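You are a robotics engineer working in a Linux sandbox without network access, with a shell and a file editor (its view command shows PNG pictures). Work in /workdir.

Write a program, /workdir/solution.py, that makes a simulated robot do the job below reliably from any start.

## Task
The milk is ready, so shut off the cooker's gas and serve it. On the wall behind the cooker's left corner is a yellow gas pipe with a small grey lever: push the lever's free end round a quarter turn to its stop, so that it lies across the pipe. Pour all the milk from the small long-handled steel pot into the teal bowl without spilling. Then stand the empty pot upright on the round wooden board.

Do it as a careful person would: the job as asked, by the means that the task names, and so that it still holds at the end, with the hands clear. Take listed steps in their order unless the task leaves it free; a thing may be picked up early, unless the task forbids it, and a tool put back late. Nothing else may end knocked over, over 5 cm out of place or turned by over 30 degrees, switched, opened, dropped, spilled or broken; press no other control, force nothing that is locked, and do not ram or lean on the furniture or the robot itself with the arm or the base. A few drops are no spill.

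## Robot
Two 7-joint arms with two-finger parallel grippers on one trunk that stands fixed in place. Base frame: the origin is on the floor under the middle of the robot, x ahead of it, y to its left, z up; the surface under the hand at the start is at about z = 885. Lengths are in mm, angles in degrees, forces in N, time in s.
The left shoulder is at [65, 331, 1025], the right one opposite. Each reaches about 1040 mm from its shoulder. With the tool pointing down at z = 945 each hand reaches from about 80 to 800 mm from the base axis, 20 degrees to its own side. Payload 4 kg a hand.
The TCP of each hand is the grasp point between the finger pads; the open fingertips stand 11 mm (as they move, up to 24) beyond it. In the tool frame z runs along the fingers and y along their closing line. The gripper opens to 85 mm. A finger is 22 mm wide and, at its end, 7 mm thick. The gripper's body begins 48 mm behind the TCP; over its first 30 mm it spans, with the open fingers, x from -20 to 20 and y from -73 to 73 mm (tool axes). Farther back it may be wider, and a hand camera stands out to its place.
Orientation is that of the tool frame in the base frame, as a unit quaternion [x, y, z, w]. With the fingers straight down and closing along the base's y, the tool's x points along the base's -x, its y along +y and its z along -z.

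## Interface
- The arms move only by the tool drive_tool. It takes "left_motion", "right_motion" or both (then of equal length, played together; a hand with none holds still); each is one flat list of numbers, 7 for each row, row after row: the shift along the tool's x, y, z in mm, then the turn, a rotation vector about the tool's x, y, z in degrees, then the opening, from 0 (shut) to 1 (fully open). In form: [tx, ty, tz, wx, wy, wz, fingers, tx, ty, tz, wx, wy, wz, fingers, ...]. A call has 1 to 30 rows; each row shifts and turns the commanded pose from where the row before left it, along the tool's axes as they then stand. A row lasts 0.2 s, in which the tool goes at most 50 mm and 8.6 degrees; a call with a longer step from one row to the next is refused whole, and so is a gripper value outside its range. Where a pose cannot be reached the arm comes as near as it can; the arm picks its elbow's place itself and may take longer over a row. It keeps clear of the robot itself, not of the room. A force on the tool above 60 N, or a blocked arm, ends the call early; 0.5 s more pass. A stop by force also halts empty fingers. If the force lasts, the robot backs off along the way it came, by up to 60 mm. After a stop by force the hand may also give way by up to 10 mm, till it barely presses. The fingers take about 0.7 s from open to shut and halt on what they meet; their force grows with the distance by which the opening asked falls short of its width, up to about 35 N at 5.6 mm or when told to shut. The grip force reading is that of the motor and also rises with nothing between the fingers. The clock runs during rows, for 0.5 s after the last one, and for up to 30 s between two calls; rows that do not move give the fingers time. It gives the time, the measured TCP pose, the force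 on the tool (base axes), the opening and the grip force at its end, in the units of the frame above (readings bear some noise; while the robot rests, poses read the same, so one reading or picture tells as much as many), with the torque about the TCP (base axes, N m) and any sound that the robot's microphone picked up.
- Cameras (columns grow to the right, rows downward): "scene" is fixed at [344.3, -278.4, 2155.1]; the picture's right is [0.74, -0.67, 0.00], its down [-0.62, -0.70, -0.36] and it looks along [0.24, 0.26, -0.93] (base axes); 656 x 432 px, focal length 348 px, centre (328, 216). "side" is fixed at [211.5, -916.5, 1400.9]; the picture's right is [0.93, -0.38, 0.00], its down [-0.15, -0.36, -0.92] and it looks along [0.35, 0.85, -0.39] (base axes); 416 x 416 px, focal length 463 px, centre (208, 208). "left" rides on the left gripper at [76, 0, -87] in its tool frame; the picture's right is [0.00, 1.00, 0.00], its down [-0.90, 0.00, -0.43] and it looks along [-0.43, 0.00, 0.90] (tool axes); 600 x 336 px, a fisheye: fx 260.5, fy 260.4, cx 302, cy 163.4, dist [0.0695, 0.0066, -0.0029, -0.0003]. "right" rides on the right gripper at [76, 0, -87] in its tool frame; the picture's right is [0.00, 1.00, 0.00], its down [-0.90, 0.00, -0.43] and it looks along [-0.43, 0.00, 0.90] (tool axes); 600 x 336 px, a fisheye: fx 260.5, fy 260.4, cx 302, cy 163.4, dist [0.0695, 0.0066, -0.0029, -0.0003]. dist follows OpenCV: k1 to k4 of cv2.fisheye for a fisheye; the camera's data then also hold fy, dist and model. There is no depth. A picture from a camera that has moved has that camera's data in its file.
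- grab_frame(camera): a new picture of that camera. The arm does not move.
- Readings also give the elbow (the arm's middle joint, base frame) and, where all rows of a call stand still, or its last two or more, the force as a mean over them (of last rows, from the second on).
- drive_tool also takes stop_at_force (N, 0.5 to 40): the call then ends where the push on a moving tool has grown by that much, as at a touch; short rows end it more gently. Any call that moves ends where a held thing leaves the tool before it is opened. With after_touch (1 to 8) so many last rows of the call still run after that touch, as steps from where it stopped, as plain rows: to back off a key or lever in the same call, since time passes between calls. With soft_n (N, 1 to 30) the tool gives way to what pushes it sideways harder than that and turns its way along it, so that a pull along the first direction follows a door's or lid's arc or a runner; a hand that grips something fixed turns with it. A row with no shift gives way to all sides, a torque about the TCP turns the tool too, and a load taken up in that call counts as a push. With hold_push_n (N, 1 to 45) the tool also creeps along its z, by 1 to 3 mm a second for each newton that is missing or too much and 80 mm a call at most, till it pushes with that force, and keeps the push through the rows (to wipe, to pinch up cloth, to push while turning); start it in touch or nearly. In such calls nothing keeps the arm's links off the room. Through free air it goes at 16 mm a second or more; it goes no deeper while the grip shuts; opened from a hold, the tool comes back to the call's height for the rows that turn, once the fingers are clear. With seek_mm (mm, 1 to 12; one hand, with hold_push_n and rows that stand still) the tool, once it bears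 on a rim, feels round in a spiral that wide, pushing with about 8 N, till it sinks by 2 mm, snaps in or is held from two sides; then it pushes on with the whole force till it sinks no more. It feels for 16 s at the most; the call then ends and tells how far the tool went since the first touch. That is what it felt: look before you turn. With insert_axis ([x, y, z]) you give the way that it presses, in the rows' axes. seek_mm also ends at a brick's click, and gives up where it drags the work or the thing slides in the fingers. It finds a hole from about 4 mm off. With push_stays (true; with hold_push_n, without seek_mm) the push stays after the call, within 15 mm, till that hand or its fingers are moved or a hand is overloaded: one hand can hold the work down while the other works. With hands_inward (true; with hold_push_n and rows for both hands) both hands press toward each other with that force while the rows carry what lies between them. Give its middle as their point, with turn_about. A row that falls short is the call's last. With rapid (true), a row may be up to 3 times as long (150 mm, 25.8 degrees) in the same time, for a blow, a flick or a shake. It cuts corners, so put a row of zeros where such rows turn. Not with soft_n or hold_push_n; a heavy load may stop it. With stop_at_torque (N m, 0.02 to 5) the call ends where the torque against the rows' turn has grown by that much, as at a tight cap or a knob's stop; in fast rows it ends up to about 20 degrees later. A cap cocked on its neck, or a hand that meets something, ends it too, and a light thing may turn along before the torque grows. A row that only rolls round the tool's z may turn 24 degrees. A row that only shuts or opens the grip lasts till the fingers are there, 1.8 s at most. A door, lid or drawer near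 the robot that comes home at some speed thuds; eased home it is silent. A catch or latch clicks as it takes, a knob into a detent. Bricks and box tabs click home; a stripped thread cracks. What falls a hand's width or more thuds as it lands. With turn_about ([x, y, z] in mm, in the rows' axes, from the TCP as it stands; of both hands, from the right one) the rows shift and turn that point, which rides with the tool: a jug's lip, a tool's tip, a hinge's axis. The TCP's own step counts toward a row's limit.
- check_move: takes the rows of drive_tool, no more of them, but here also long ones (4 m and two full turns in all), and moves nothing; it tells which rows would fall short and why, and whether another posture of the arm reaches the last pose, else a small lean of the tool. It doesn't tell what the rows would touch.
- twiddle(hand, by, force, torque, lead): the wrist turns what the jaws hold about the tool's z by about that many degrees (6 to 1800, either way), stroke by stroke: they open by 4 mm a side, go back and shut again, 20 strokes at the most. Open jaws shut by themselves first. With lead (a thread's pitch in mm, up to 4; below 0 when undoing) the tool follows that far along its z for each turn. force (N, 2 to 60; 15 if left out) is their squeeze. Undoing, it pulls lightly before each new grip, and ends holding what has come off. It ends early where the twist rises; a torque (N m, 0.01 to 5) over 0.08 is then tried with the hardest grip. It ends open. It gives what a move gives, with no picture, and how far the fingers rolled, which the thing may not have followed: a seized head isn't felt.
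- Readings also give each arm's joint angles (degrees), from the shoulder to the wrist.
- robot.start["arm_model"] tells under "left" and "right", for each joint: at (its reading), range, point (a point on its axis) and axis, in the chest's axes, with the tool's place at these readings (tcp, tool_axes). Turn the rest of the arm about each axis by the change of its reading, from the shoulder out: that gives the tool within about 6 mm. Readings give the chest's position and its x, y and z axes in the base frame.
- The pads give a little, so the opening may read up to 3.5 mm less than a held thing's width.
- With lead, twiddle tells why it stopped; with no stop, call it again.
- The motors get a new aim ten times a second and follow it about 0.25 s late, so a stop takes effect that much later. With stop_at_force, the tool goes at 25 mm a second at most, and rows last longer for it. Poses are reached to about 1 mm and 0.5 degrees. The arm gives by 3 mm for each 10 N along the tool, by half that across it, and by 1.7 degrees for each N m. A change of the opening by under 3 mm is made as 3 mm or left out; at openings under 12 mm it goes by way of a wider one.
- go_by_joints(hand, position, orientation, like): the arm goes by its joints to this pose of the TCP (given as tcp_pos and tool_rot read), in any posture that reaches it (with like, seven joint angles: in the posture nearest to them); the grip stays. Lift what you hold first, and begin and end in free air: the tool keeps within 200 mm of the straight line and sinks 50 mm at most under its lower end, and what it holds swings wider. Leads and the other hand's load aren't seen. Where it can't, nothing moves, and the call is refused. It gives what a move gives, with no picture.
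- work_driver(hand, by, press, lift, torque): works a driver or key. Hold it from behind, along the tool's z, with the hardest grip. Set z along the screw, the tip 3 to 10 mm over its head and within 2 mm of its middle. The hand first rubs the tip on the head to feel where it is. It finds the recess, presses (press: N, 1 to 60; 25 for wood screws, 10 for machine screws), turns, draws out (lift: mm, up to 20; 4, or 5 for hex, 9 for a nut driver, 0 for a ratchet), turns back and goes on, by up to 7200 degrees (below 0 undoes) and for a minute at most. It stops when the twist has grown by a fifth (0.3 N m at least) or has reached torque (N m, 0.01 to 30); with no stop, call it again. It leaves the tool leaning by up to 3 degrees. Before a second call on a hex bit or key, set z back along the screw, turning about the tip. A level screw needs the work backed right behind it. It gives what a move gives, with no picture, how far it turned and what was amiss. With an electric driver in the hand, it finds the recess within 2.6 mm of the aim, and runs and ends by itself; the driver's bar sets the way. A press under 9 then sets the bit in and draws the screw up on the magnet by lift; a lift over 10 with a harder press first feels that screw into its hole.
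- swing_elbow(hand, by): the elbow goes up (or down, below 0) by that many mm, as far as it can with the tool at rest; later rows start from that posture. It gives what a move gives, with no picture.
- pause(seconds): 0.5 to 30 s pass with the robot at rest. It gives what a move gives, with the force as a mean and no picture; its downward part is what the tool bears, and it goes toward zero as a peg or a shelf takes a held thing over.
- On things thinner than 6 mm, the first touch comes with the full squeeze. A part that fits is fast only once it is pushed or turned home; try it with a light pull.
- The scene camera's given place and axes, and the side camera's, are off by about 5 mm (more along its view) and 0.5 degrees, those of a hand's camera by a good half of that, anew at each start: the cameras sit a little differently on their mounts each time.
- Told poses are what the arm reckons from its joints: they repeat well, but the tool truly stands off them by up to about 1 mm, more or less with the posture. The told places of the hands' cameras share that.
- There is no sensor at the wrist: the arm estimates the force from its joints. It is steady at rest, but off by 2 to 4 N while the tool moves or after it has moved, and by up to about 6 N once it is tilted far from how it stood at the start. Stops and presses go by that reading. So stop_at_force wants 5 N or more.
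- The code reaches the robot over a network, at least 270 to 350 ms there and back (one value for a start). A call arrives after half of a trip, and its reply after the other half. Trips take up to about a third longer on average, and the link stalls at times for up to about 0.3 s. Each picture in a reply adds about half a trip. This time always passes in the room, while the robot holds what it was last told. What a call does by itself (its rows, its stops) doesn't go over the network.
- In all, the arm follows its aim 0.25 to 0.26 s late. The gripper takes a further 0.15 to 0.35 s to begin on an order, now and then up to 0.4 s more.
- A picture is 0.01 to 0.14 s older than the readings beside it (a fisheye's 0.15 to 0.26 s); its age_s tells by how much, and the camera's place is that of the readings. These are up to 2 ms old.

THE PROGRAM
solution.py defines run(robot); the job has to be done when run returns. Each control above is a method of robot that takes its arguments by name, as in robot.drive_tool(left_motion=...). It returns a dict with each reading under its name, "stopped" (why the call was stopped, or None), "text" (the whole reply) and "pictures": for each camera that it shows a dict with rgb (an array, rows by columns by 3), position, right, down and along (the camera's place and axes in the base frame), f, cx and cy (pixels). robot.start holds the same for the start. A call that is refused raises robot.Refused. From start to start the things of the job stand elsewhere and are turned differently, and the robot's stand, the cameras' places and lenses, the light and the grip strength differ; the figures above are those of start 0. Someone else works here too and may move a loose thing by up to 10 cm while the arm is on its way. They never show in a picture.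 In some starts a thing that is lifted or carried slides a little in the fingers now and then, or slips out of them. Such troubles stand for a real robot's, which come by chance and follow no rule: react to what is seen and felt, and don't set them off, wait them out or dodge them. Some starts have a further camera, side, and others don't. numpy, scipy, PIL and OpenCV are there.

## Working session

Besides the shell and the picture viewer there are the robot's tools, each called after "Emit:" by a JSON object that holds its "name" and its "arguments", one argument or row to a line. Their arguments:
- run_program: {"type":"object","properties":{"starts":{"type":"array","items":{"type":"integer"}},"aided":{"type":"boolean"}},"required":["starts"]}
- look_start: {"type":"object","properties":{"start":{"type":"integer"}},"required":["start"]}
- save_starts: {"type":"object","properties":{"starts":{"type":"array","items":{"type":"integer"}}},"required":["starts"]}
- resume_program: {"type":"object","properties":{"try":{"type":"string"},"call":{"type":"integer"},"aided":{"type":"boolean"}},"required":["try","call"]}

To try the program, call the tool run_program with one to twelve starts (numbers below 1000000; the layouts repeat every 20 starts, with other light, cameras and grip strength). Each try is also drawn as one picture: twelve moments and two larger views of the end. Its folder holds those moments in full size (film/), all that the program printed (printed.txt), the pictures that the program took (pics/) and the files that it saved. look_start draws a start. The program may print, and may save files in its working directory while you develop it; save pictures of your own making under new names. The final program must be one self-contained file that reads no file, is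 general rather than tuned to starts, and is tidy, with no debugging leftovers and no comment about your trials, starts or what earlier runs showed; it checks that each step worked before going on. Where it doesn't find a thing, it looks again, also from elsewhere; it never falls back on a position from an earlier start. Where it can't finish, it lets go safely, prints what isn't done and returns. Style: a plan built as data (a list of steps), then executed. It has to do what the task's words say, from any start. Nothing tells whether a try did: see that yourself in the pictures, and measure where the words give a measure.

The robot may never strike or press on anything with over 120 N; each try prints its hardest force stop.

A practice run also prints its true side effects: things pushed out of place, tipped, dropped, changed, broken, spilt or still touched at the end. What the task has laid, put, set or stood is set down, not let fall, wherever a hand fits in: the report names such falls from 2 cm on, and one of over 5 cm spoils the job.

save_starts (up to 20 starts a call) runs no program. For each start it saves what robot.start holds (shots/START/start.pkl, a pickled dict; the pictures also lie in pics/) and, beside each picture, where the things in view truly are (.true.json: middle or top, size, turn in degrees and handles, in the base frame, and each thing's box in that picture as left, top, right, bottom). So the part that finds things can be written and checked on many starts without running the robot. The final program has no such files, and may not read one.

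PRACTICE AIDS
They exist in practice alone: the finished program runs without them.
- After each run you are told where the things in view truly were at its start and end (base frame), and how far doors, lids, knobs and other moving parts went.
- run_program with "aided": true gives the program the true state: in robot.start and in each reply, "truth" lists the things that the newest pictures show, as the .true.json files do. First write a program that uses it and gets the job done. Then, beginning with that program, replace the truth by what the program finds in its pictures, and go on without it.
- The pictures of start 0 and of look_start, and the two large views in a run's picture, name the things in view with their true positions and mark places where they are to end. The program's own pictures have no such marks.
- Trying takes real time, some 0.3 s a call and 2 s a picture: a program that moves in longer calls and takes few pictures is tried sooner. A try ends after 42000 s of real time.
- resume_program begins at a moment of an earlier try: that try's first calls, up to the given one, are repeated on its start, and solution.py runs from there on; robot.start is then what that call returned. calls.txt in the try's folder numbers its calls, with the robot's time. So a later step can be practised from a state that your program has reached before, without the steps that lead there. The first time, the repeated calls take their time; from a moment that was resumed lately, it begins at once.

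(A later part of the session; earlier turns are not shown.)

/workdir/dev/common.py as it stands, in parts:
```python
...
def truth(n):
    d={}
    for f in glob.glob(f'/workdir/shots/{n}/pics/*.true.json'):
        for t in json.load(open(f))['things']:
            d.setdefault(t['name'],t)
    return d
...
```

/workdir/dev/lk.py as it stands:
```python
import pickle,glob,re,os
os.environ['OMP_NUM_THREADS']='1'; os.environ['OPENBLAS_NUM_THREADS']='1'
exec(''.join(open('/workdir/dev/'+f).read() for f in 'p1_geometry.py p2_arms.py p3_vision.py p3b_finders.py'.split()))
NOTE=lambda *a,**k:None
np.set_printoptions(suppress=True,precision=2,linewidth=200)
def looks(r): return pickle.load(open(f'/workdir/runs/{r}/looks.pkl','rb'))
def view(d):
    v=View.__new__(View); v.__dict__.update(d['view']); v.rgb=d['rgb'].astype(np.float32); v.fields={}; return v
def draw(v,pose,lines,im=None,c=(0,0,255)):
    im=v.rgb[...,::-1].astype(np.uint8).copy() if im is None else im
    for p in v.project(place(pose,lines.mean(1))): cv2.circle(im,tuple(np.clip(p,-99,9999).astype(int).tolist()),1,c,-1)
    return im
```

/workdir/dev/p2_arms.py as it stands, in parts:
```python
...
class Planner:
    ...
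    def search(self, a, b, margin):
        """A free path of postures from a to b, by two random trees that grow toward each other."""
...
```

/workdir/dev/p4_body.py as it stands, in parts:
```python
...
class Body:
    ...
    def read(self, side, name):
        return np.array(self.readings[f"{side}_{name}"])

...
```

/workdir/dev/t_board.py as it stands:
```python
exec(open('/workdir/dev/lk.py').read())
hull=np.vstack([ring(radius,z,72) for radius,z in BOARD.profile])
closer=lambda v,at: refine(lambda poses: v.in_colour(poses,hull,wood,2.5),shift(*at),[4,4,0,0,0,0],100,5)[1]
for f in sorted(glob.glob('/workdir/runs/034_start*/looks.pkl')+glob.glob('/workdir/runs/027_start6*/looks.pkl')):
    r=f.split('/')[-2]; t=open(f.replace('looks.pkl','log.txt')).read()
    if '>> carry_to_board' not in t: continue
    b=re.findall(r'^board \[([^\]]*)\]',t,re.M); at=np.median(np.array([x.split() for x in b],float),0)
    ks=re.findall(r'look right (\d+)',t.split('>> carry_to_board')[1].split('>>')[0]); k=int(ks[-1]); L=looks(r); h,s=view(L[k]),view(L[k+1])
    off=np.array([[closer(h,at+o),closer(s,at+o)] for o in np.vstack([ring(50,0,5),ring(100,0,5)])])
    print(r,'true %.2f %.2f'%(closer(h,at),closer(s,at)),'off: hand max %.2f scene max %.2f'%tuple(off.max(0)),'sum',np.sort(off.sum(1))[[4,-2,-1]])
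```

Emit:
{"name": "run_program", "arguments": {
  "starts": [100,101,102,103,106,107,113,117]
}}

```text
start 100: the program ran to its end; ended at 254 s after 111 calls; force stops 0; side effects: none; picture: runs/035_start100/film.png
truly, at the start (base frame, mm): cooker gas valve middle [828.0, 510.0, 1035.0], turned to 90.0 degrees (shut 0.0, open 90.0); small pot middle [685.0, -40.0, 948.0], turned 0.0 degrees; bowl middle [398.0, -382.0, 922.0], turned 47.0 degrees; round serving board middle [621.0, -332.0, 898.0], turned -20.0 degrees; kettle lid middle [457.0, 243.0, 1022.0], turned 80.0 degrees; stove kettle middle [455.0, 230.0, 1002.0], turned 80.0 degrees; front right burner knob middle [290.0, -100.0, 815.0], turned to 0.0 degrees (shut 0.0, open 160.0); ignition button middle [296.0, -30.0, 815.0], slid to -0.0 (shut 0.0, open 4.0); back left burner knob middle [290.0, 160.0, 815.0], turned to 0.0 degrees (shut 0.0, open 160.0); front left burner knob middle [290.0, 230.0, 815.0], turned to 0.0 degrees (shut 0.0, open 160.0); back right burner knob middle [290.0, 65.0, 815.0], turned to 0.0 degrees (shut 0.0, open 160.0); oven knob middle [290.0, 315.0, 815.0], turned to 0.0 degrees (shut 0.0, open 210.0)
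truly, at the end (base frame, mm): cooker gas valve middle [828.0, 495.0, 1020.0], turned to -0.0 degrees (shut 0.0, open 90.0); small pot middle [621.0, -330.0, 939.0], turned -15.0 degrees; bowl middle [398.0, -382.0, 922.0], turned 47.0 degrees; round serving board middle [621.0, -332.0, 898.0], turned -20.0 degrees; right french door middle [494.0, 605.0, 972.0], turned to 96.0 degrees (shut 0.0, open 100.0); kettle lid middle [457.0, 243.0, 1022.0], turned 80.0 degrees; stove kettle middle [455.0, 230.0, 1002.0], turned 80.0 degrees; front right burner knob middle [290.0, -100.0, 815.0], turned to 0.0 degrees (shut 0.0, open 160.0); ignition button middle [296.0, -30.0, 815.0], slid to -0.0 (shut 0.0, open 4.0); back right burner knob middle [290.0, 65.0, 815.0], turned to 0.0 degrees (shut 0.0, open 160.0)
truly, parts that move: cooker gas valve turns from 0 (shut) to 90 (open) degrees: 90 at the start, -0 to 90 on the way, -0 at the end; front right burner knob turns from 0 (shut) to 160 (open) degrees: 0 at the start, 0 to 0 on the way, 0 at the end; ignition button slides from 0 (shut) to 4 (open) mm: -0 at the start, -0 to -0 on the way, -0 at the end; back left burner knob turns from 0 (shut) to 160 (open) degrees: 0 at the start, 0 to 0 on the way, 0 at the end; front left burner knob turns from 0 (shut) to 160 (open) degrees: 0 at the start, 0 to 0 on the way, 0 at the end; back right burner knob turns from 0 (shut) to 160 (open) degrees: 0 at the start, 0 to 0 on the way, 0 at the end; oven knob turns from 0 (shut) to 210 (open) degrees: 0 at the start, 0 to 0 on the way, 0 at the end; right french door turns from 0 (shut) to 100 (open) degrees: 96 at the start, 96 to 96 on the way, 96 at the end
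done: find the cooker
done: shut the gas valve
done: pour the milk into the bowl
done: stand the pot on the board
  trouble: the milk is not to be seen in the bowl
done: see the milk in the bowl
done: epilogue

start 101: the program ran to its end; ended at 262 s after 121 calls; force stops 0; side effects: none; picture: runs/035_start101/film.png
truly, at the start (base frame, mm): cooker gas valve middle [828.0, 460.0, 1035.0], turned to 90.0 degrees (shut 0.0, open 90.0); small pot middle [685.0, -90.0, 948.0], turned 0.0 degrees; bowl middle [369.0, -368.0, 922.0], turned 180.0 degrees; round serving board middle [560.0, -360.0, 898.0], turned -90.0 degrees; kettle lid middle [457.0, 193.0, 1022.0], turned 80.0 degrees; stove kettle middle [455.0, 180.0, 1002.0], turned 80.0 degrees; front right burner knob middle [290.0, -150.0, 815.0], turned to 0.0 degrees (shut 0.0, open 160.0); ignition button middle [296.0, -80.0, 815.0], slid to -0.0 (shut 0.0, open 4.0); back right burner knob middle [290.0, 15.0, 815.0], turned to 0.0 degrees (shut 0.0, open 160.0); front left burner knob middle [290.0, 180.0, 815.0], turned to 0.0 degrees (shut 0.0, open 160.0); back left burner knob middle [290.0, 110.0, 815.0], turned to 0.0 degrees (shut 0.0, open 160.0); oven knob middle [290.0, 265.0, 815.0], turned to 0.0 degrees (shut 0.0, open 210.0)
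truly, at the end (base frame, mm): cooker gas valve middle [828.0, 445.0, 1020.0], turned to -0.0 degrees (shut 0.0, open 90.0); small pot middle [562.0, -360.0, 939.0], turned -32.0 degrees; bowl middle [369.0, -368.0, 922.0], turned 180.0 degrees; round serving board middle [560.0, -360.0, 898.0], turned -90.0 degrees; right french door middle [494.0, 555.0, 972.0], turned to 96.0 degrees (shut 0.0, open 100.0); kettle lid middle [457.0, 193.0, 1022.0], turned 80.0 degrees; stove kettle middle [455.0, 180.0, 1002.0], turned 80.0 degrees; front right burner knob middle [290.0, -150.0, 815.0], turned to 0.0 degrees (shut 0.0, open 160.0); ignition button middle [296.0, -80.0, 815.0], slid to -0.0 (shut 0.0, open 4.0); back right burner knob middle [290.0, 15.0, 815.0], turned to 0.0 degrees (shut 0.0, open 160.0)
truly, parts that move: cooker gas valve turns from 0 (shut) to 90 (open) degrees: 90 at the start, -0 to 90 on the way, -0 at the end; front right burner knob turns from 0 (shut) to 160 (open) degrees: 0 at the start, 0 to 0 on the way, 0 at the end; ignition button slides from 0 (shut) to 4 (open) mm: -0 at the start, -0 to -0 on the way, -0 at the end; back right burner knob turns from 0 (shut) to 160 (open) degrees: 0 at the start, 0 to 0 on the way, 0 at the end; front left burner knob turns from 0 (shut) to 160 (open) degrees: 0 at the start, 0 to 0 on the way, 0 at the end; back left burner knob turns from 0 (shut) to 160 (open) degrees: 0 at the start, 0 to 0 on the way, 0 at the end; oven knob turns from 0 (shut) to 210 (open) degrees: 0 at the start, 0 to 0 on the way, 0 at the end; right french door turns from 0 (shut) to 100 (open) degrees: 96 at the start, 96 to 96 on the way, 96 at the end
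done: find the cooker
done: shut the gas valve
done: pour the milk into the bowl
  trouble: the right arm has no free way on from here
done: stand the pot on the board
  trouble: the milk is not to be seen in the bowl
  trouble: the milk is not to be seen in the bowl
done: see the milk in the bowl
done: epilogue

start 102: the program ran to its end; ended at 238 s after 104 calls; force stops 0; side effects: none; picture: runs/035_start102/film.png
truly, at the start (base frame, mm): cooker gas valve middle [878.0, 460.0, 1035.0], turned to 90.0 degrees (shut 0.0, open 90.0); small pot middle [735.0, -90.0, 948.0], turned 0.0 degrees; bowl middle [476.0, -501.0, 922.0], turned 35.0 degrees; round serving board middle [701.0, -376.0, 898.0], turned -90.0 degrees; kettle lid middle [507.0, 193.0, 1022.0], turned 80.0 degrees; stove kettle middle [505.0, 180.0, 1002.0], turned 80.0 degrees; front right burner knob middle [340.0, -150.0, 815.0], turned to 0.0 degrees (shut 0.0, open 160.0); back left burner knob middle [340.0, 110.0, 815.0], turned to 0.0 degrees (shut 0.0, open 160.0); front left burner knob middle [340.0, 180.0, 815.0], turned to 0.0 degrees (shut 0.0, open 160.0); ignition button middle [346.0, -80.0, 815.0], slid to -0.0 (shut 0.0, open 4.0); back right burner knob middle [340.0, 15.0, 815.0], turned to 0.0 degrees (shut 0.0, open 160.0); oven knob middle [340.0, 265.0, 815.0], turned to 0.0 degrees (shut 0.0, open 210.0)
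truly, at the end (base frame, mm): cooker gas valve middle [878.0, 445.0, 1020.0], turned to -0.0 degrees (shut 0.0, open 90.0); small pot middle [703.0, -377.0, 939.0], turned -17.0 degrees; bowl middle [476.0, -501.0, 922.0], turned 35.0 degrees; round serving board middle [701.0, -376.0, 898.0], turned -90.0 degrees; right french door middle [544.0, 555.0, 972.0], turned to 96.0 degrees (shut 0.0, open 100.0); kettle lid middle [507.0, 193.0, 1022.0], turned 80.0 degrees; stove kettle middle [505.0, 180.0, 1002.0], turned 80.0 degrees; front right burner knob middle [340.0, -150.0, 815.0], turned to 0.0 degrees (shut 0.0, open 160.0); ignition button middle [346.0, -80.0, 815.0], slid to -0.0 (shut 0.0, open 4.0); back right burner knob middle [340.0, 15.0, 815.0], turned to 0.0 degrees (shut 0.0, open 160.0)
truly, parts that move: cooker gas valve turns from 0 (shut) to 90 (open) degrees: 90 at the start, -0 to 90 on the way, -0 at the end; front right burner knob turns from 0 (shut) to 160 (open) degrees: 0 at the start, 0 to 0 on the way, 0 at the end; back left burner knob turns from 0 (shut) to 160 (open) degrees: 0 at the start, 0 to 0 on the way, 0 at the end; front left burner knob turns from 0 (shut) to 160 (open) degrees: 0 at the start, 0 to 0 on the way, 0 at the end; ignition button slides from 0 (shut) to 4 (open) mm: -0 at the start, -0 to -0 on the way, -0 at the end; back right burner knob turns from 0 (shut) to 160 (open) degrees: 0 at the start, 0 to 0 on the way, 0 at the end; oven knob turns from 0 (shut) to 210 (open) degrees: 0 at the start, 0 to 0 on the way, 0 at the end; right french door turns from 0 (shut) to 100 (open) degrees: 96 at the start, 96 to 96 on the way, 96 at the end
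done: find the cooker
done: shut the gas valve
done: pour the milk into the bowl
done: stand the pot on the board
done: see the milk in the bowl
done: epilogue

start 103: the program ran to its end; ended at 227 s after 102 calls; force stops 0; side effects: none; picture: runs/035_start103/film.png
truly, at the start (base frame, mm): cooker gas valve middle [878.0, 460.0, 1035.0], turned to 90.0 degrees (shut 0.0, open 90.0); small pot middle [735.0, -90.0, 948.0], turned 0.0 degrees; bowl middle [377.0, -330.0, 922.0], turned -90.0 degrees; round serving board middle [558.0, -427.0, 898.0], turned 88.0 degrees; french door lever middle [270.0, 526.0, 930.0], turned to -0.0 degrees (shut 0.0, open 40.0); front right burner knob middle [340.0, -150.0, 815.0], turned to 0.0 degrees (shut 0.0, open 160.0); ignition button middle [346.0, -80.0, 815.0], slid to -0.0 (shut 0.0, open 4.0); kettle lid middle [507.0, 193.0, 1022.0], turned 80.0 degrees; back right burner knob middle [340.0, 15.0, 815.0], turned to 0.0 degrees (shut 0.0, open 160.0); stove kettle middle [505.0, 180.0, 1002.0], turned 80.0 degrees; right french door middle [544.0, 555.0, 972.0], turned to 96.0 degrees (shut 0.0, open 100.0)
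truly, at the end (base frame, mm): cooker gas valve middle [878.0, 445.0, 1020.0], turned to -0.0 degrees (shut 0.0, open 90.0); small pot middle [561.0, -432.0, 939.0], turned 14.0 degrees; bowl middle [377.0, -330.0, 922.0], turned -90.0 degrees; round serving board middle [558.0, -427.0, 898.0], turned 88.0 degrees; right french door middle [544.0, 555.0, 972.0], turned to 96.0 degrees (shut 0.0, open 100.0); kettle lid middle [507.0, 193.0, 1022.0], turned 80.0 degrees; front right burner knob middle [340.0, -150.0, 815.0], turned to 0.0 degrees (shut 0.0, open 160.0); stove kettle middle [505.0, 180.0, 1002.0], turned 80.0 degrees; ignition button middle [346.0, -80.0, 815.0], slid to -0.0 (shut 0.0, open 4.0); back right burner knob middle [340.0, 15.0, 815.0], turned to 0.0 degrees (shut 0.0, open 160.0)
truly, parts that move: cooker gas valve turns from 0 (shut) to 90 (open) degrees: 90 at the start, -0 to 90 on the way, -0 at the end; french door lever turns from 0 (shut) to 40 (open) degrees: -0 at the start, -0 to -0 on the way, -0 at the end; front right burner knob turns from 0 (shut) to 160 (open) degrees: 0 at the start, 0 to 0 on the way, 0 at the end; ignition button slides from 0 (shut) to 4 (open) mm: -0 at the start, -0 to -0 on the way, -0 at the end; back right burner knob turns from 0 (shut) to 160 (open) degrees: 0 at the start, 0 to 0 on the way, 0 at the end; right french door turns from 0 (shut) to 100 (open) degrees: 96 at the start, 96 to 96 on the way, 96 at the end; back left burner knob turns from 0 (shut) to 160 (open) degrees: 0 at the start, 0 to 0 on the way, 0 at the end; detergent pump slides from 0 (shut) to 12 (open) mm: -0 at the start, -0 to -0 on the way, -0 at the end
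done: find the cooker
done: shut the gas valve
done: pour the milk into the bowl
done: stand the pot on the board
done: see the milk in the bowl
done: epilogue

start 106: the program ran to its end; ended at 249 s after 105 calls; force stops 0; side effects: none; picture: runs/035_start106/film.png
truly, at the start (base frame, mm): cooker gas valve middle [878.0, 460.0, 1035.0], turned to 90.0 degrees (shut 0.0, open 90.0); small pot middle [735.0, -90.0, 948.0], turned 0.0 degrees; bowl middle [421.0, -433.0, 922.0], turned -20.0 degrees; round serving board middle [616.0, -492.0, 898.0], turned 179.0 degrees; french door lever middle [270.0, 526.0, 930.0], turned to -0.0 degrees (shut 0.0, open 40.0); ignition button middle [346.0, -80.0, 815.0], slid to -0.0 (shut 0.0, open 4.0); front right burner knob middle [340.0, -150.0, 815.0], turned to 0.0 degrees (shut 0.0, open 160.0); kettle lid middle [507.0, 193.0, 1022.0], turned 80.0 degrees; right french door middle [544.0, 555.0, 972.0], turned to 96.0 degrees (shut 0.0, open 100.0); stove kettle middle [505.0, 180.0, 1002.0], turned 80.0 degrees; back right burner knob middle [340.0, 15.0, 815.0], turned to 0.0 degrees (shut 0.0, open 160.0); back left burner knob middle [340.0, 110.0, 815.0], turned to 0.0 degrees (shut 0.0, open 160.0)
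truly, at the end (base frame, mm): cooker gas valve middle [878.0, 445.0, 1020.0], turned to -0.0 degrees (shut 0.0, open 90.0); small pot middle [615.0, -490.0, 939.0], turned 30.0 degrees; bowl middle [421.0, -433.0, 922.0], turned -20.0 degrees; round serving board middle [616.0, -492.0, 898.0], turned 179.0 degrees; right french door middle [544.0, 555.0, 972.0], turned to 96.0 degrees (shut 0.0, open 100.0); kettle lid middle [507.0, 193.0, 1022.0], turned 80.0 degrees; stove kettle middle [505.0, 180.0, 1002.0], turned 80.0 degrees; ignition button middle [346.0, -80.0, 815.0], slid to -0.0 (shut 0.0, open 4.0); front right burner knob middle [340.0, -150.0, 815.0], turned to 0.0 degrees (shut 0.0, open 160.0); back right burner knob middle [340.0, 15.0, 815.0], turned to 0.0 degrees (shut 0.0, open 160.0); back left burner knob middle [340.0, 110.0, 815.0], turned to 0.0 degrees (shut 0.0, open 160.0)
truly, parts that move: cooker gas valve turns from 0 (shut) to 90 (open) degrees: 90 at the start, -0 to 90 on the way, -0 at the end; french door lever turns from 0 (shut) to 40 (open) degrees: -0 at the start, -0 to -0 on the way, -0 at the end; ignition button slides from 0 (shut) to 4 (open) mm: -0 at the start, -0 to -0 on the way, -0 at the end; front right burner knob turns from 0 (shut) to 160 (open) degrees: 0 at the start, 0 to 0 on the way, 0 at the end; right french door turns from 0 (shut) to 100 (open) degrees: 96 at the start, 96 to 96 on the way, 96 at the end; back right burner knob turns from 0 (shut) to 160 (open) degrees: 0 at the start, 0 to 0 on the way, 0 at the end; back left burner knob turns from 0 (shut) to 160 (open) degrees: 0 at the start, 0 to 0 on the way, 0 at the end; detergent pump slides from 0 (shut) to 12 (open) mm: -0 at the start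, -0 to -0 on the way, -0 at the end
done: find the cooker
done: shut the gas valve
done: pour the milk into the bowl
done: stand the pot on the board
done: see the milk in the bowl
done: epilogue

start 107: the program ran to its end; ended at 235 s after 105 calls; force stops 0; side effects: none; picture: runs/035_start107/film.png
truly, at the start (base frame, mm): cooker gas valve middle [778.0, 510.0, 1035.0], turned to 90.0 degrees (shut 0.0, open 90.0); small pot middle [635.0, -40.0, 948.0], turned 0.0 degrees; bowl middle [341.0, -376.0, 922.0], turned 81.0 degrees; round serving board middle [608.0, -387.0, 898.0], turned 89.0 degrees; kettle lid middle [407.0, 243.0, 1022.0], turned 80.0 degrees; stove kettle middle [405.0, 230.0, 1002.0], turned 80.0 degrees; back left burner knob middle [240.0, 160.0, 815.0], turned to 0.0 degrees (shut 0.0, open 160.0); front left burner knob middle [240.0, 230.0, 815.0], turned to 0.0 degrees (shut 0.0, open 160.0); front right burner knob middle [240.0, -100.0, 815.0], turned to 0.0 degrees (shut 0.0, open 160.0); ignition button middle [246.0, -30.0, 815.0], slid to -0.0 (shut 0.0, open 4.0); back right burner knob middle [240.0, 65.0, 815.0], turned to 0.0 degrees (shut 0.0, open 160.0); oven knob middle [240.0, 315.0, 815.0], turned to 0.0 degrees (shut 0.0, open 210.0)
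truly, at the end (base frame, mm): cooker gas valve middle [778.0, 495.0, 1020.0], turned to -0.0 degrees (shut 0.0, open 90.0); small pot middle [613.0, -390.0, 939.0], turned 18.0 degrees; bowl middle [341.0, -376.0, 922.0], turned 81.0 degrees; round serving board middle [608.0, -387.0, 898.0], turned 89.0 degrees; right french door middle [444.0, 605.0, 972.0], turned to 96.0 degrees (shut 0.0, open 100.0); kettle lid middle [407.0, 243.0, 1022.0], turned 80.0 degrees; stove kettle middle [405.0, 230.0, 1002.0], turned 80.0 degrees; front right burner knob middle [240.0, -100.0, 815.0], turned to 0.0 degrees (shut 0.0, open 160.0); ignition button middle [246.0, -30.0, 815.0], slid to -0.0 (shut 0.0, open 4.0); back right burner knob middle [240.0, 65.0, 815.0], turned to 0.0 degrees (shut 0.0, open 160.0)
truly, parts that move: cooker gas valve turns from 0 (shut) to 90 (open) degrees: 90 at the start, -0 to 90 on the way, -0 at the end; back left burner knob turns from 0 (shut) to 160 (open) degrees: 0 at the start, 0 to 0 on the way, 0 at the end; front left burner knob turns from 0 (shut) to 160 (open) degrees: 0 at the start, 0 to 0 on the way, 0 at the end; front right burner knob turns from 0 (shut) to 160 (open) degrees: 0 at the start, 0 to 0 on the way, 0 at the end; ignition button slides from 0 (shut) to 4 (open) mm: -0 at the start, -0 to -0 on the way, -0 at the end; back right burner knob turns from 0 (shut) to 160 (open) degrees: 0 at the start, 0 to 0 on the way, 0 at the end; oven knob turns from 0 (shut) to 210 (open) degrees: 0 at the start, 0 to 0 on the way, 0 at the end; right french door turns from 0 (shut) to 100 (open) degrees: 96 at the start, 96 to 96 on the way, 96 at the end
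done: find the cooker
done: shut the gas valve
done: pour the milk into the bowl
done: stand the pot on the board
  trouble: the bowl is not to be seen
done: see the milk in the bowl
done: epilogue

start 113: the program ran to its end; ended at 235 s after 104 calls; force stops 0; side effects: none; picture: runs/035_start113/film.png
truly, at the start (base frame, mm): cooker gas valve middle [778.0, 460.0, 1035.0], turned to 90.0 degrees (shut 0.0, open 90.0); small pot middle [635.0, -90.0, 948.0], turned 0.0 degrees; bowl middle [274.0, -330.0, 922.0], turned -90.0 degrees; round serving board middle [462.0, -394.0, 898.0], turned 170.0 degrees; kettle lid middle [407.0, 193.0, 1022.0], turned 80.0 degrees; stove kettle middle [405.0, 180.0, 1002.0], turned 80.0 degrees; front left burner knob middle [240.0, 180.0, 815.0], turned to 0.0 degrees (shut 0.0, open 160.0); back left burner knob middle [240.0, 110.0, 815.0], turned to 0.0 degrees (shut 0.0, open 160.0); ignition button middle [246.0, -80.0, 815.0], slid to -0.0 (shut 0.0, open 4.0); oven knob middle [240.0, 265.0, 815.0], turned to 0.0 degrees (shut 0.0, open 210.0); front right burner knob middle [240.0, -150.0, 815.0], turned to 0.0 degrees (shut 0.0, open 160.0); back right burner knob middle [240.0, 15.0, 815.0], turned to 0.0 degrees (shut 0.0, open 160.0)
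truly, at the end (base frame, mm): cooker gas valve middle [778.0, 445.0, 1020.0], turned to -0.0 degrees (shut 0.0, open 90.0); small pot middle [467.0, -399.0, 939.0], turned -20.0 degrees; bowl middle [274.0, -330.0, 922.0], turned -90.0 degrees; round serving board middle [462.0, -394.0, 898.0], turned 170.0 degrees; right french door middle [444.0, 555.0, 972.0], turned to 96.0 degrees (shut 0.0, open 100.0); kettle lid middle [407.0, 193.0, 1022.0], turned 80.0 degrees; stove kettle middle [405.0, 180.0, 1002.0], turned 80.0 degrees; ignition button middle [246.0, -80.0, 815.0], slid to -0.0 (shut 0.0, open 4.0); front right burner knob middle [240.0, -150.0, 815.0], turned to 0.0 degrees (shut 0.0, open 160.0); back right burner knob middle [240.0, 15.0, 815.0], turned to 0.0 degrees (shut 0.0, open 160.0)
truly, parts that move: cooker gas valve turns from 0 (shut) to 90 (open) degrees: 90 at the start, -0 to 90 on the way, -0 at the end; front left burner knob turns from 0 (shut) to 160 (open) degrees: 0 at the start, 0 to 0 on the way, 0 at the end; back left burner knob turns from 0 (shut) to 160 (open) degrees: 0 at the start, 0 to 0 on the way, 0 at the end; ignition button slides from 0 (shut) to 4 (open) mm: -0 at the start, -0 to -0 on the way, -0 at the end; oven knob turns from 0 (shut) to 210 (open) degrees: 0 at the start, 0 to 0 on the way, 0 at the end; front right burner knob turns from 0 (shut) to 160 (open) degrees: 0 at the start, 0 to 0 on the way, 0 at the end; back right burner knob turns from 0 (shut) to 160 (open) degrees: 0 at the start, 0 to 0 on the way, 0 at the end; right french door turns from 0 (shut) to 100 (open) degrees: 96 at the start, 96 to 96 on the way, 96 at the end
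done: find the cooker
done: shut the gas valve
done: pour the milk into the bowl
done: stand the pot on the board
  trouble: the milk is not to be seen in the bowl
done: see the milk in the bowl
done: epilogue

start 117: the program ran to its end; ended at 231 s after 101 calls; force stops 0; side effects: none; picture: runs/035_start117/film.png
truly, at the start (base frame, mm): cooker gas valve middle [878.0, 560.0, 1035.0], turned to 90.0 degrees (shut 0.0, open 90.0); small pot middle [735.0, 10.0, 948.0], turned 0.0 degrees; bowl middle [461.0, -414.0, 922.0], turned 100.0 degrees; round serving board middle [696.0, -214.0, 898.0], turned 106.0 degrees; kettle lid middle [507.0, 293.0, 1022.0], turned 80.0 degrees; stove kettle middle [505.0, 280.0, 1002.0], turned 80.0 degrees; front right burner knob middle [340.0, -50.0, 815.0], turned to 0.0 degrees (shut 0.0, open 160.0); ignition button middle [347.0, 20.0, 815.0], slid to -0.0 (shut 0.0, open 4.0); back left burner knob middle [340.0, 210.0, 815.0], turned to 0.0 degrees (shut 0.0, open 160.0); front left burner knob middle [340.0, 280.0, 815.0], turned to 0.0 degrees (shut 0.0, open 160.0); back right burner knob middle [340.0, 115.0, 815.0], turned to 0.0 degrees (shut 0.0, open 160.0); oven knob middle [340.0, 365.0, 815.0], turned to 0.0 degrees (shut 0.0, open 210.0)
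truly, at the end (base frame, mm): cooker gas valve middle [878.0, 545.0, 1020.0], turned to -0.0 degrees (shut 0.0, open 90.0); small pot middle [698.0, -215.0, 939.0], turned -16.0 degrees; bowl middle [461.0, -414.0, 922.0], turned 100.0 degrees; round serving board middle [696.0, -214.0, 898.0], turned 106.0 degrees; right french door middle [544.0, 655.0, 972.0], turned to 96.0 degrees (shut 0.0, open 100.0); kettle lid middle [507.0, 293.0, 1022.0], turned 80.0 degrees; stove kettle middle [505.0, 280.0, 1002.0], turned 80.0 degrees; front right burner knob middle [340.0, -50.0, 815.0], turned to 0.0 degrees (shut 0.0, open 160.0); ignition button middle [347.0, 20.0, 815.0], slid to -0.0 (shut 0.0, open 4.0); back right burner knob middle [340.0, 115.0, 815.0], turned to 0.0 degrees (shut 0.0, open 160.0)
truly, parts that move: cooker gas valve turns from 0 (shut) to 90 (open) degrees: 90 at the start, -0 to 90 on the way, -0 at the end; front right burner knob turns from 0 (shut) to 160 (open) degrees: 0 at the start, 0 to 0 on the way, 0 at the end; ignition button slides from 0 (shut) to 4 (open) mm: -0 at the start, -0 to -0 on the way, -0 at the end; back left burner knob turns from 0 (shut) to 160 (open) degrees: 0 at the start, 0 to 0 on the way, 0 at the end; front left burner knob turns from 0 (shut) to 160 (open) degrees: 0 at the start, 0 to 0 on the way, 0 at the end; back right burner knob turns from 0 (shut) to 160 (open) degrees: 0 at the start, 0 to 0 on the way, 0 at the end; oven knob turns from 0 (shut) to 210 (open) degrees: 0 at the start, 0 to 0 on the way, 0 at the end; right french door turns from 0 (shut) to 100 (open) degrees: 96 at the start, 96 to 96 on the way, 96 at the end
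done: find the cooker
done: shut the gas valve
done: pour the milk into the bowl
done: stand the pot on the board
done: see the milk in the bowl
done: epilogue
```

```bash
cd /workdir; ls runs | tail -10; grep -l leant runs/035_*/*.txt; grep -H TROUBLE runs/035_*/log.txt; grep -H 'SCORE milk' runs/035_*/log.txt; grep -n -B14 -A22 'no free way' runs/035_start101/log.txt | cut -c1-220
```

```text
034_start87
034_start97
035_start100
035_start101
035_start102
035_start103
035_start106
035_start107
035_start113
035_start117
runs/035_start100/log.txt:TROUBLE the milk is not to be seen in the bowl 
runs/035_start101/log.txt:TROUBLE the right arm has no free way on from here 
runs/035_start101/log.txt:TROUBLE the milk is not to be seen in the bowl 
runs/035_start101/log.txt:TROUBLE the milk is not to be seen in the bowl 
runs/035_start107/log.txt:TROUBLE the bowl is not to be seen 
runs/035_start113/log.txt:TROUBLE the milk is not to be seen in the bowl 
runs/035_start100/log.txt:SCORE milk 0.0 0.4 
runs/035_start100/log.txt:SCORE milk 0.0 0.35 
runs/035_start100/log.txt:SCORE milk 0.0 0.46 
runs/035_start100/log.txt:SCORE milk 0.0 0.41 
runs/035_start100/log.txt:SCORE milk 0.0 0.9 
runs/035_start101/log.txt:SCORE milk 0.0 0.45 
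runs/035_start101/log.txt:SCORE milk 0.0 0.33 
runs/035_start101/log.txt:SCORE milk 0.0 0.54 
runs/035_start101/log.txt:SCORE milk 0.0 0.64 
runs/035_start101/log.txt:SCORE milk 0.0 0.2 
runs/035_start101/log.txt:SCORE milk 0.0 0.81 
runs/035_start102/log.txt:SCORE milk 0.02 0.35 
runs/035_start102/log.txt:SCORE milk 0.0 0.47 
runs/035_start102/log.txt:SCORE milk 0.0 0.86 
runs/035_start103/log.txt:SCORE milk 0.0 0.38 
runs/035_start103/log.txt:SCORE milk 0.0 0.35 
runs/035_start103/log.txt:SCORE milk 0.0 0.78 
runs/035_start106/log.txt:SCORE milk 0.0 0.5 
runs/035_start106/log.txt:SCORE milk 0.0 0.43 
runs/035_start106/log.txt:SCORE milk 0.0 0.99 
runs/035_start107/log.txt:SCORE milk 0.0 0.47 
runs/035_start107/log.txt:SCORE milk 0.0 0.74 
runs/035_start113/log.txt:SCORE milk 0.0 0.4 
runs/035_start113/log.txt:SCORE milk nan 0.0 
runs/035_start113/log.txt:SCORE milk 0.0 0.38 
runs/035_start113/log.txt:SCORE milk nan 0.08 
runs/035_start113/log.txt:SCORE milk 0.0 0.7 
runs/035_start117/log.txt:SCORE milk 0.0 0.36 
runs/035_start117/log.txt:SCORE milk 0.3 0.59 
runs/035_start117/log.txt:SCORE milk 0.0 0.93 
142-bowl [ 369.4 -369.5    0. ] 
143-SCORE board 1.96 
144-board [ 560.2 -359.1    0. ] 
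145-easiest [  inf   inf   inf   inf   inf   inf   inf 2018. 1720. 1655. 1628. 1643. 1699.   inf 1942. 2009. 2139. 2231. 2249. 2343. 2390.   inf   inf   inf] 
146-  176 r drive13 p[ 592. -326. 1032.] q[ -14   28  -49   94   62   71 -104] dp[-0.3 -0.5 -1.3] F[ 1.1  2.7 -2.5] w7.2 stops so far: 2 
147-  look right 19 
148-  look scene 20 
149-SCORE hold 0.39 
150-held [ 560.4 -359.4 1005.5] tilt 1.0 slid [ 0.8  1.1 -0.8] sunk 1.0 
151-SCORE bowl 0.63 
152-bowl [ 364.6 -368.7    0. ] 
153-SCORE board 0.56 
154-board [ 742.3 -548.2    0. ] 
155-easiest [inf inf inf inf inf inf inf inf inf inf inf inf inf inf inf inf inf inf inf inf inf inf inf inf] 
156:TROUBLE the right arm has no free way on from here 
157->> free_right 
158->> look_elsewhere 
159-easiest [23. 20. 18. 19. 14.] 
160-  179 r drive3 p[ 593. -326. 1053.] q[ -14   28  -49   90   59   74 -100] dp[-0.6 -0.3  0.4] F[ 0.1 -0.5 -3.5] w7.2 stops so far: 2 
161-  182 r drive9 p[ 516. -280. 1053.] q[ -10   21  -52  100   55   76 -108] dp[ 0.1  0.4 -0.4] F[ 0.2  0.  -1.3] w7.2 stops so far: 2 
162->> take_pot 
163->> carry_to_board 
164-  look right 21 
165-  look scene 22 
166-SCORE hold 0.4 
167-held [ 481.2 -313.1 1027.3] tilt 1.0 slid [ 0.2 -0.1 -0.4] sunk 1.0 
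168-SCORE bowl 0.85 
169-bowl [ 364.3 -368.9    0. ] 
170-SCORE board 1.17 
171-board [ 560.3 -359.4    0. ] 
172-easiest [  inf   inf   inf   inf   inf   inf   inf 2135. 1765. 1674. 1626. 1629. 1662. 1758. 1827. 1864. 1946. 2050. 2095. 2406. 2744.   inf   inf   inf] 
173-  186 r drive8 p[ 596. -329. 1032.] q[ -13   29  -48   92   60   73 -101] dp[ 0.3 -1.1 -0.3] F[-0.1  1.8 -2.3] w7.2 stops so far: 2 
174-  look right 23 
175-  look scene 24 
176-SCORE hold 0.4 
177-held [ 561.5 -361.9 1005.6] tilt 2.0 slid [-1.3 -1.8 -0.4] sunk 1.0 
178-SCORE bowl 0.58 
```

```bash
cd /workdir/dev; cat v_film.py v_end.py; python3 v_film.py 035; python3 v_end.py 035
```

```text
import sys,glob,cv2,numpy as np
tiles=[]
for d in sorted(sum((glob.glob(f'/workdir/runs/{a}*') for a in sys.argv[1:]),[])):
    best=None
    for fn in sorted(glob.glob(d+'/film/*'))[-2:]:
        b=cv2.imread(fn); f=b.astype(int); t=((np.minimum(f[...,0],f[...,1])-f[...,2])/(f.sum(-1)+30)>0.13)&(f[...,1]>f[...,0]-8)
        t[:150]=0; n,lab,st,c=cv2.connectedComponentsWithStats(cv2.morphologyEx(t.astype(np.uint8),cv2.MORPH_CLOSE,np.ones((9,9))))
        if n>1:
            k=1+np.argmax(st[1:,4]); area=t[lab==k].sum()
            if best is None or area>best[0]*0.8: best=(area,b,st[k,:2]+st[k,2:4]//2)
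    if best is None: print('no bowl',d); continue
    _,b,(x,y)=best
    im=cv2.resize(cv2.copyMakeBorder(b,80,80,80,80,0)[y+25:y+135,x+25:x+135],(275,275),interpolation=cv2.INTER_CUBIC)
    cv2.putText(im,d.split('/')[-1],(5,18),0,0.6,(0,0,255),2); tiles.append(im)
w=min(4,len(tiles)); tiles+=[tiles[0]*0]*(-len(tiles)%w)
cv2.imwrite('/workdir/out/o.png',np.vstack([np.hstack(tiles[i:i+w]) for i in range(0,len(tiles),w)]))
import sys,glob,json,cv2,numpy as np
tiles=[]
for d in sorted(sum((glob.glob(f'/workdir/runs/{a}*') for a in sys.argv[1:]),[])):
    r=sorted(glob.glob(d+'/pics/*_right.png'))[-1]; s=sorted(glob.glob(d+'/pics/*_scene.png'))[-1]
    a=cv2.imread(r)[20:320,100:500]; b=cv2.imread(s)
    f=b.astype(int); t=((np.minimum(f[...,0],f[...,1])-f[...,2])/(f.sum(-1)+30)>0.1).astype(np.uint8)
    n,lab,st,c=cv2.connectedComponentsWithStats(cv2.morphologyEx(t,cv2.MORPH_CLOSE,np.ones((5,5))))
    k=1+np.argmax(st[1:,4]*(np.abs(c[1:]-[328,216]).max(1)<200)); x,y=c[k].astype(int)
    b=cv2.resize(cv2.copyMakeBorder(b,80,80,80,80,0)[y+20:y+120,x+40:x+140],(300,300),interpolation=cv2.INTER_CUBIC)
    im=np.hstack([a,b]); cv2.putText(im,d.split('/')[-1],(5,18),0,0.6,(0,0,255),2); tiles.append(im)
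if len(tiles)%2: tiles.append(tiles[0]*0)
cv2.imwrite('/workdir/out/end.png',np.vstack([np.hstack(tiles[i:i+2]) for i in range(0,len(tiles),2)]))
```

View /workdir/out/o.png

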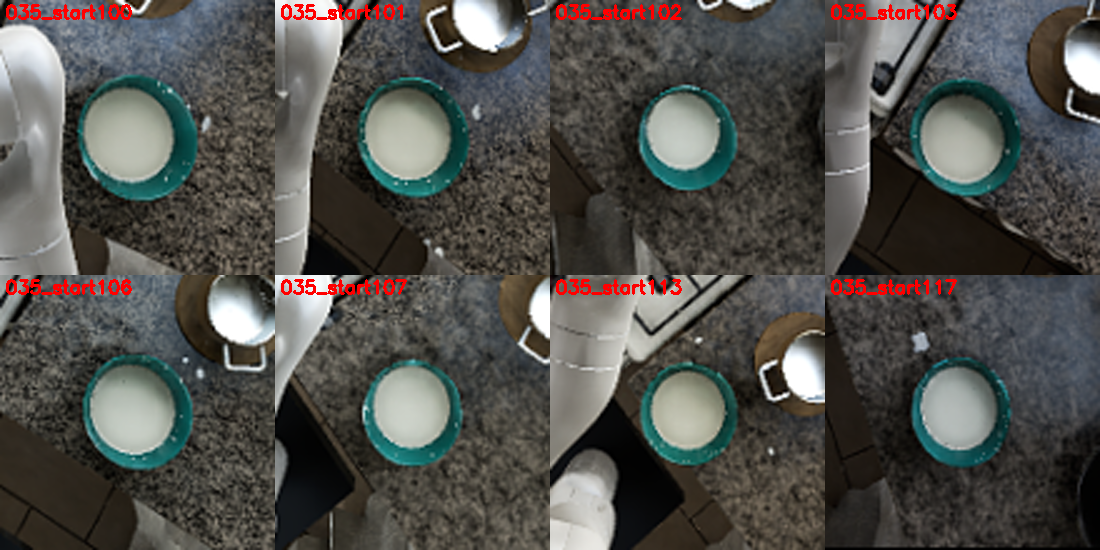

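View /workdir/out/end.png

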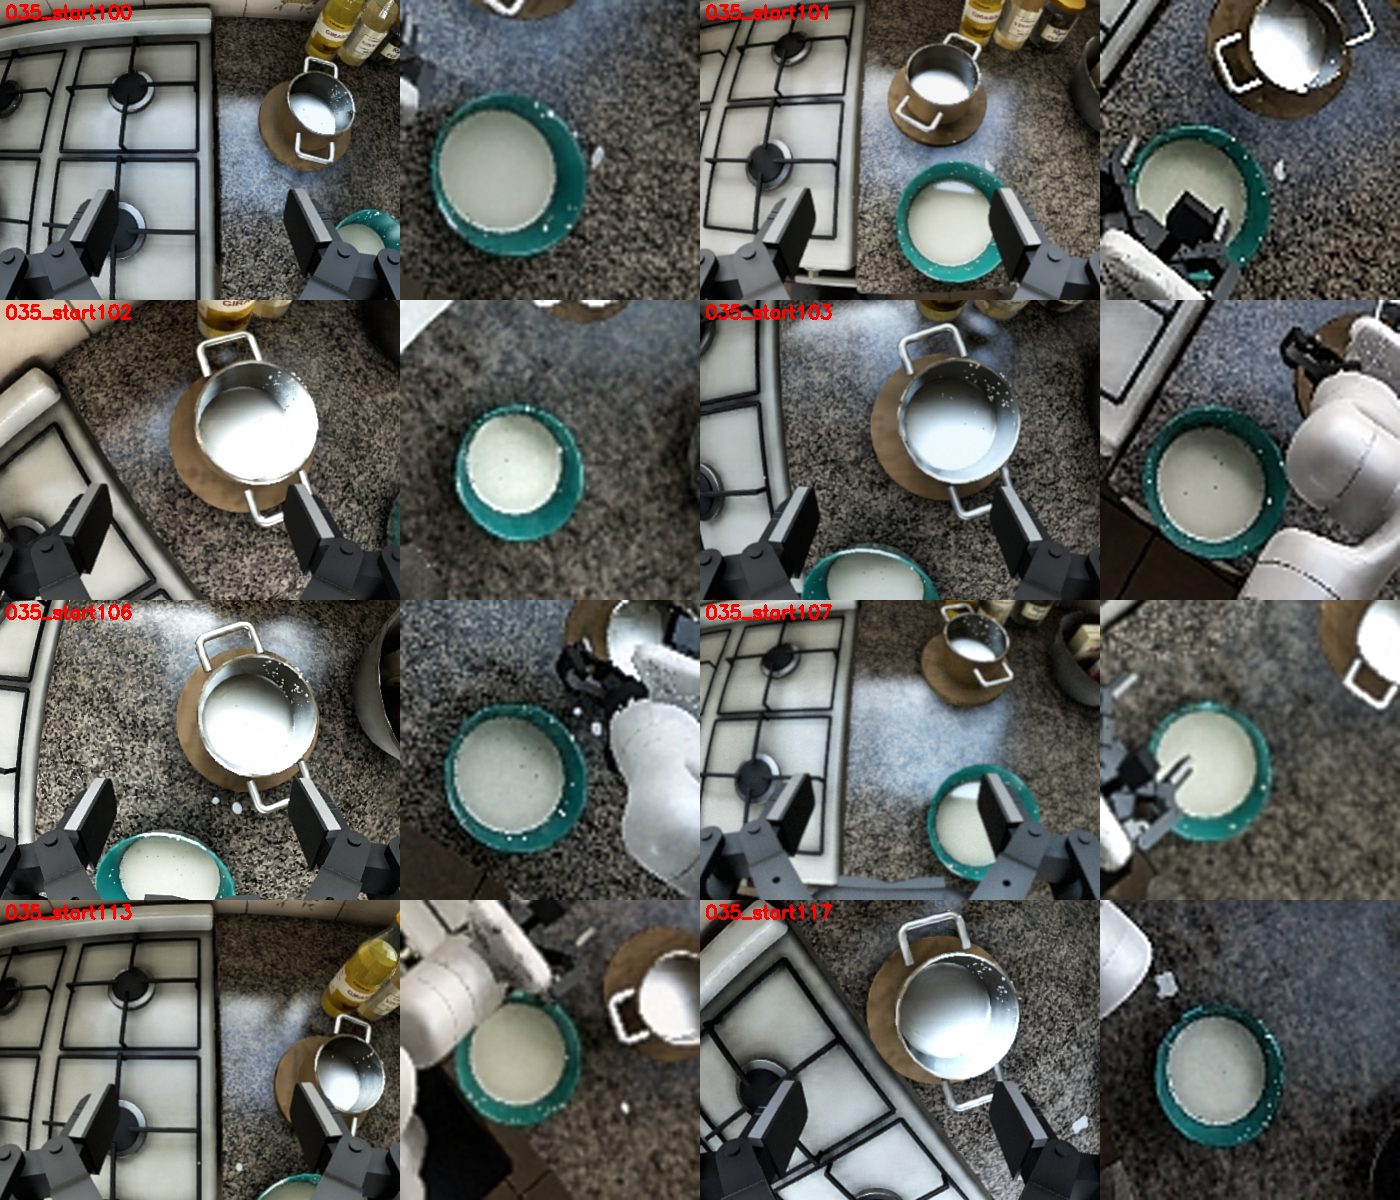

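```bash
cd /workdir; python3 - <<'E'
import glob,re,sys,numpy as np
sys.path.insert(0,'dev')
from common import truth
rows={'board':[], 'bowl':[]}
for f in sorted(glob.glob('runs/03[3-5]_*/log.txt')+glob.glob('runs/02[5-9]_*/log.txt')):
    n=int(re.search(r'start(\d+)',f).group(1)) if 'start' in f else None
    if n is None: continue
    T=truth(n%20); L=open(f).read().split('\n')
    for i,l in enumerate(L):
        m=re.match(r'SCORE (board|bowl) ([\d.]+)',l)
        if m:
            k=m.group(1); p=re.match(k+r' \[([^\]]*)\]',L[i+1])
            t=np.array(T['bowl' if k=='bowl' else 'round serving board']['centre'][:2])
            e=np.linalg.norm(np.array(p.group(1).split(),float)[:2]-t) if p else -1
            rows[k].append((float(m.group(2)),round(e),f.split('/')[1],i))
for k,r in rows.items():
    print(k,len(r)); print(' low',[(a,b) for a,b,_,_ in sorted(r)[:40]]); print(' far',[x for x in r if x[1]>9])
E
grep -n 'stops so far' runs/035_start101/log.txt | head -3 | cut -c1-260; cat dev/v_looks.py
```

```text
board 275
 low [(0.24, -1), (0.24, -1), (0.25, -1), (0.28, 2), (0.28, 3), (0.32, 11), (0.39, 2), (0.39, 3), (0.4, 8), (0.41, 4), (0.42, 1), (0.42, 4), (0.43, 6), (0.44, 2), (0.45, 7), (0.47, 4), (0.47, 8), (0.49, 8), (0.51, 2), (0.52, 6), (0.53, -1), (0.55, 4), (0.55, 8), (0.56, 1), (0.56, 3), (0.56, 262), (0.57, 2), (0.59, 4), (0.61, 8), (0.66, 4), (0.68, 3), (0.7, 1), (0.72, 1), (0.72, 4), (0.72, 11), (0.72, 11), (0.75, 1), (0.75, 2), (0.76, 2), (0.77, 1)]
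 far [(1.66, 10, '026_start53', 91), (1.93, 11, '026_start54', 119), (1.5, 16, '026_start54', 148), (1.77, 11, '027_start60', 97), (1.77, 11, '027_start61', 95), (0.94, 12, '027_start62', 105), (0.72, 11, '027_start62', 131), (0.72, 11, '027_start62', 142), (0.32, 11, '027_start62', 152), (1.44, 17, '027_start63', 109), (1.67, 16, '033_start67', 93), (1.74, 11, '034_start72', 97), (1.57, 12, '034_start73', 93), (1.57, 13, '034_start73', 227), (1.59, 13, '034_start73', 360), (1.58, 15, '034_start73', 499), (1.57, 13, '034_start73', 632), (1.66, 11, '034_start83', 59), (1.76, 11, '034_start87', 98), (1.79, 12, '035_start101', 103), (0.56, 262, '035_start101', 152), (1.45, 14, '035_start103', 100), (1.99, 12, '035_start106', 71), (1.29, 21, '035_start106', 109), (1.54, 15, '035_start113', 95)]
bowl 276
 low [(0.08, -1), (0.08, -1), (0.14, -1), (0.16, -1), (0.21, -1), (0.22, -1), (0.24, -1), (0.26, -1), (0.28, 14), (0.29, 6), (0.29, 7), (0.29, 9), (0.3, 14), (0.32, 2), (0.34, 3), (0.34, 5), (0.34, 6), (0.34, 6), (0.37, 4), (0.38, 2), (0.38, 3), (0.39, 4), (0.39, 11), (0.4, 1), (0.4, 1), (0.4, 2), (0.41, 1), (0.41, 3), (0.41, 6), (0.45, 4), (0.45, 6), (0.45, 6), (0.45, 6), (0.45, 6), (0.47, 6), (0.48, 3), (0.48, 4), (0.48, 13), (0.49, 3), (0.5, 4)]
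 far [(0.69, 10, '027_start61', 103), (0.79, 14, '027_start62', 92), (0.28, 14, '027_start62', 150), (0.77, 13, '029_start52', 41), (0.39, 11, '034_start73', 329), (0.48, 13, '034_start83', 95), (0.3, 14, '034_start83', 167)]
37:  42 l drive3 p[ 818.  407. 1048.] q[ 24  39  34  93 -36 -10  30] dp[11.5 -1.6 36.1] F[1.3 1.4 1.6] w0.0 stops so far: 1 stopped in row 3 (left hand): the arm was blocked (hand on something outside); the commanded pose is now the measured one 
39:  44 l drive4 p[ 818.  412. 1060.] q[ 27  39  42  89 -37   1  31] dp[-0.5  0.5  0. ] F[ 1.5 -0.7  1.6] w0.0 stops so far: 1 
40:  46 l drive6 p[ 737.  436. 1054.] q[ 22  28  33 105 -31 -10  33] dp[ 0.1 -0.6 -0.4] F[-0.7  1.7  1.5] w0.0 stops so far: 1 
import sys
exec(open('/workdir/dev/lk.py').read())
ims=[]
for a in sys.argv[1:]:
    r,ks=a.split(':'); L=looks(r)
    for k in ks.split(','):
        im=L[int(k)]['rgb'][...,::-1].copy()
        im=cv2.resize(im,(600,336)) if im.shape[1]!=600 else im
        cv2.putText(im,f'{r} {k}',(5,15),0,0.5,(0,255,255),1); ims.append(im)
while len(ims)%3: ims.append(ims[0]*0)
cv2.imwrite('/workdir/out/o.png',np.vstack([np.hstack(ims[i:i+3]) for i in range(0,len(ims),3)]))
```

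```bash
cd /workdir; python3 - <<'E'
import glob,re,numpy as np
for k in ('board','bowl'):
    r=[]
    for f in sorted(glob.glob('runs/03[3-5]_*/log.txt')+glob.glob('runs/02[5-9]_*/log.txt')):
        s=re.findall(r'SCORE '+k+r' ([\d.]+)',open(f).read())
        if s: r.append((float(s[0]),f.split('/')[1][9:],s[1:3]))
    print(k,sorted(r))
E
python3 dev/v_looks.py 035_start101:17,19,20; ls dev/t_board.py; cat dev/lk.py
```

```text
board [(1.4, '49', ['1.17', '1.86']), (1.49, '60', ['1.77', '1.99']), (1.53, '102', ['1.88', '1.41']), (1.53, '107', ['1.73', '1.94']), (1.53, '67', ['1.67', '1.8']), (1.6, '62', ['1.73', '0.94']), (1.61, '75', ['1.94', '2.0']), (1.61, '87', ['1.76', '1.82']), (1.64, '86', ['1.0', '1.81']), (1.65, '103', ['1.45', '1.5']), (1.66, '83', ['1.41', '1.53']), (1.68, '97', ['1.78', '1.03']), (1.69, '61', ['1.77', '1.89']), (1.72, '117', ['1.8', '0.82']), (1.72, '55', ['1.79', '1.74']), (1.76, '101', ['1.79', '2.0']), (1.77, '54', ['1.97', '1.93']), (1.79, '52', ['1.68', '1.77']), (1.8, '52', ['1.68', '1.91']), (1.81, '58', ['1.75', '1.96']), (1.82, '100', ['1.78', '1.96']), (1.86, '79', ['1.8', '2.0']), (1.93, '52', ['1.22', '1.75']), (1.94, '113', ['1.54', '1.58']), (1.96, '63', ['1.44', '1.64']), (1.97, '72', ['1.74', '1.57']), (1.99, '106', ['1.29', '1.76']), (1.99, '53', ['1.64', '1.59']), (1.99, '53', ['1.66', '1.67']), (1.99, '73', ['1.57', '1.57']), (2.0, '59', ['1.8', '2.0'])]
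bowl [(0.95, '52', ['0.77', '0.79']), (1.1, '73', ['0.45', '0.66']), (1.23, '61', ['0.77', '0.69']), (1.23, '79', ['0.79', '0.72']), (1.32, '83', ['0.48', '0.7']), (1.35, '86', ['0.79', '0.56']), (1.44, '117', ['0.8', '0.78']), (1.47, '53', ['0.86', '0.82']), (1.47, '53', ['0.87', '0.85']), (1.49, '106', ['0.7', '0.89']), (1.52, '97', ['0.71', '0.67']), (1.55, '58', ['0.79', '0.84']), (1.56, '100', ['0.63', '0.71']), (1.56, '49', ['0.73', '0.5']), (1.58, '72', ['0.77', '0.77']), (1.59, '60', ['0.7', '0.73']), (1.6, '62', ['0.79', '0.59']), (1.61, '59', ['0.88', '0.81']), (1.61, '75', ['0.62', '0.7']), (1.62, '101', ['0.48', '0.83']), (1.64, '102', ['0.78', '0.81']), (1.64, '103', ['0.58', '0.79']), (1.66, '107', ['0.92', '0.8']), (1.66, '63', ['0.5', '0.88']), (1.67, '113', ['0.62', '0.81']), (1.67, '54', ['1.63', '1.17']), (1.68, '87', ['0.92', '0.52']), (1.74, '67', ['0.9', '0.85']), (1.79, '55', ['0.93', '0.78']), (1.82, '52', ['0.98', '0.83']), (1.82, '52', ['0.98', '1.32'])]
dev/t_board.py
import pickle,glob,re,os
os.environ['OMP_NUM_THREADS']='1'; os.environ['OPENBLAS_NUM_THREADS']='1'
exec(''.join(open('/workdir/dev/'+f).read() for f in 'p1_geometry.py p2_arms.py p3_vision.py p3b_finders.py'.split()))
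NOTE=lambda *a,**k:None
np.set_printoptions(suppress=True,precision=2,linewidth=200)
def looks(r): return pickle.load(open(f'/workdir/runs/{r}/looks.pkl','rb'))
def view(d):
    v=View.__new__(View); v.__dict__.update(d['view']); v.rgb=d['rgb'].astype(np.float32); v.fields={}; return v
def draw(v,pose,lines,im=None,c=(0,0,255)):
    im=v.rgb[...,::-1].astype(np.uint8).copy() if im is None else im
    for p in v.project(place(pose,lines.mean(1))): cv2.circle(im,tuple(np.clip(p,-99,9999).astype(int).tolist()),1,c,-1)
    return im
```

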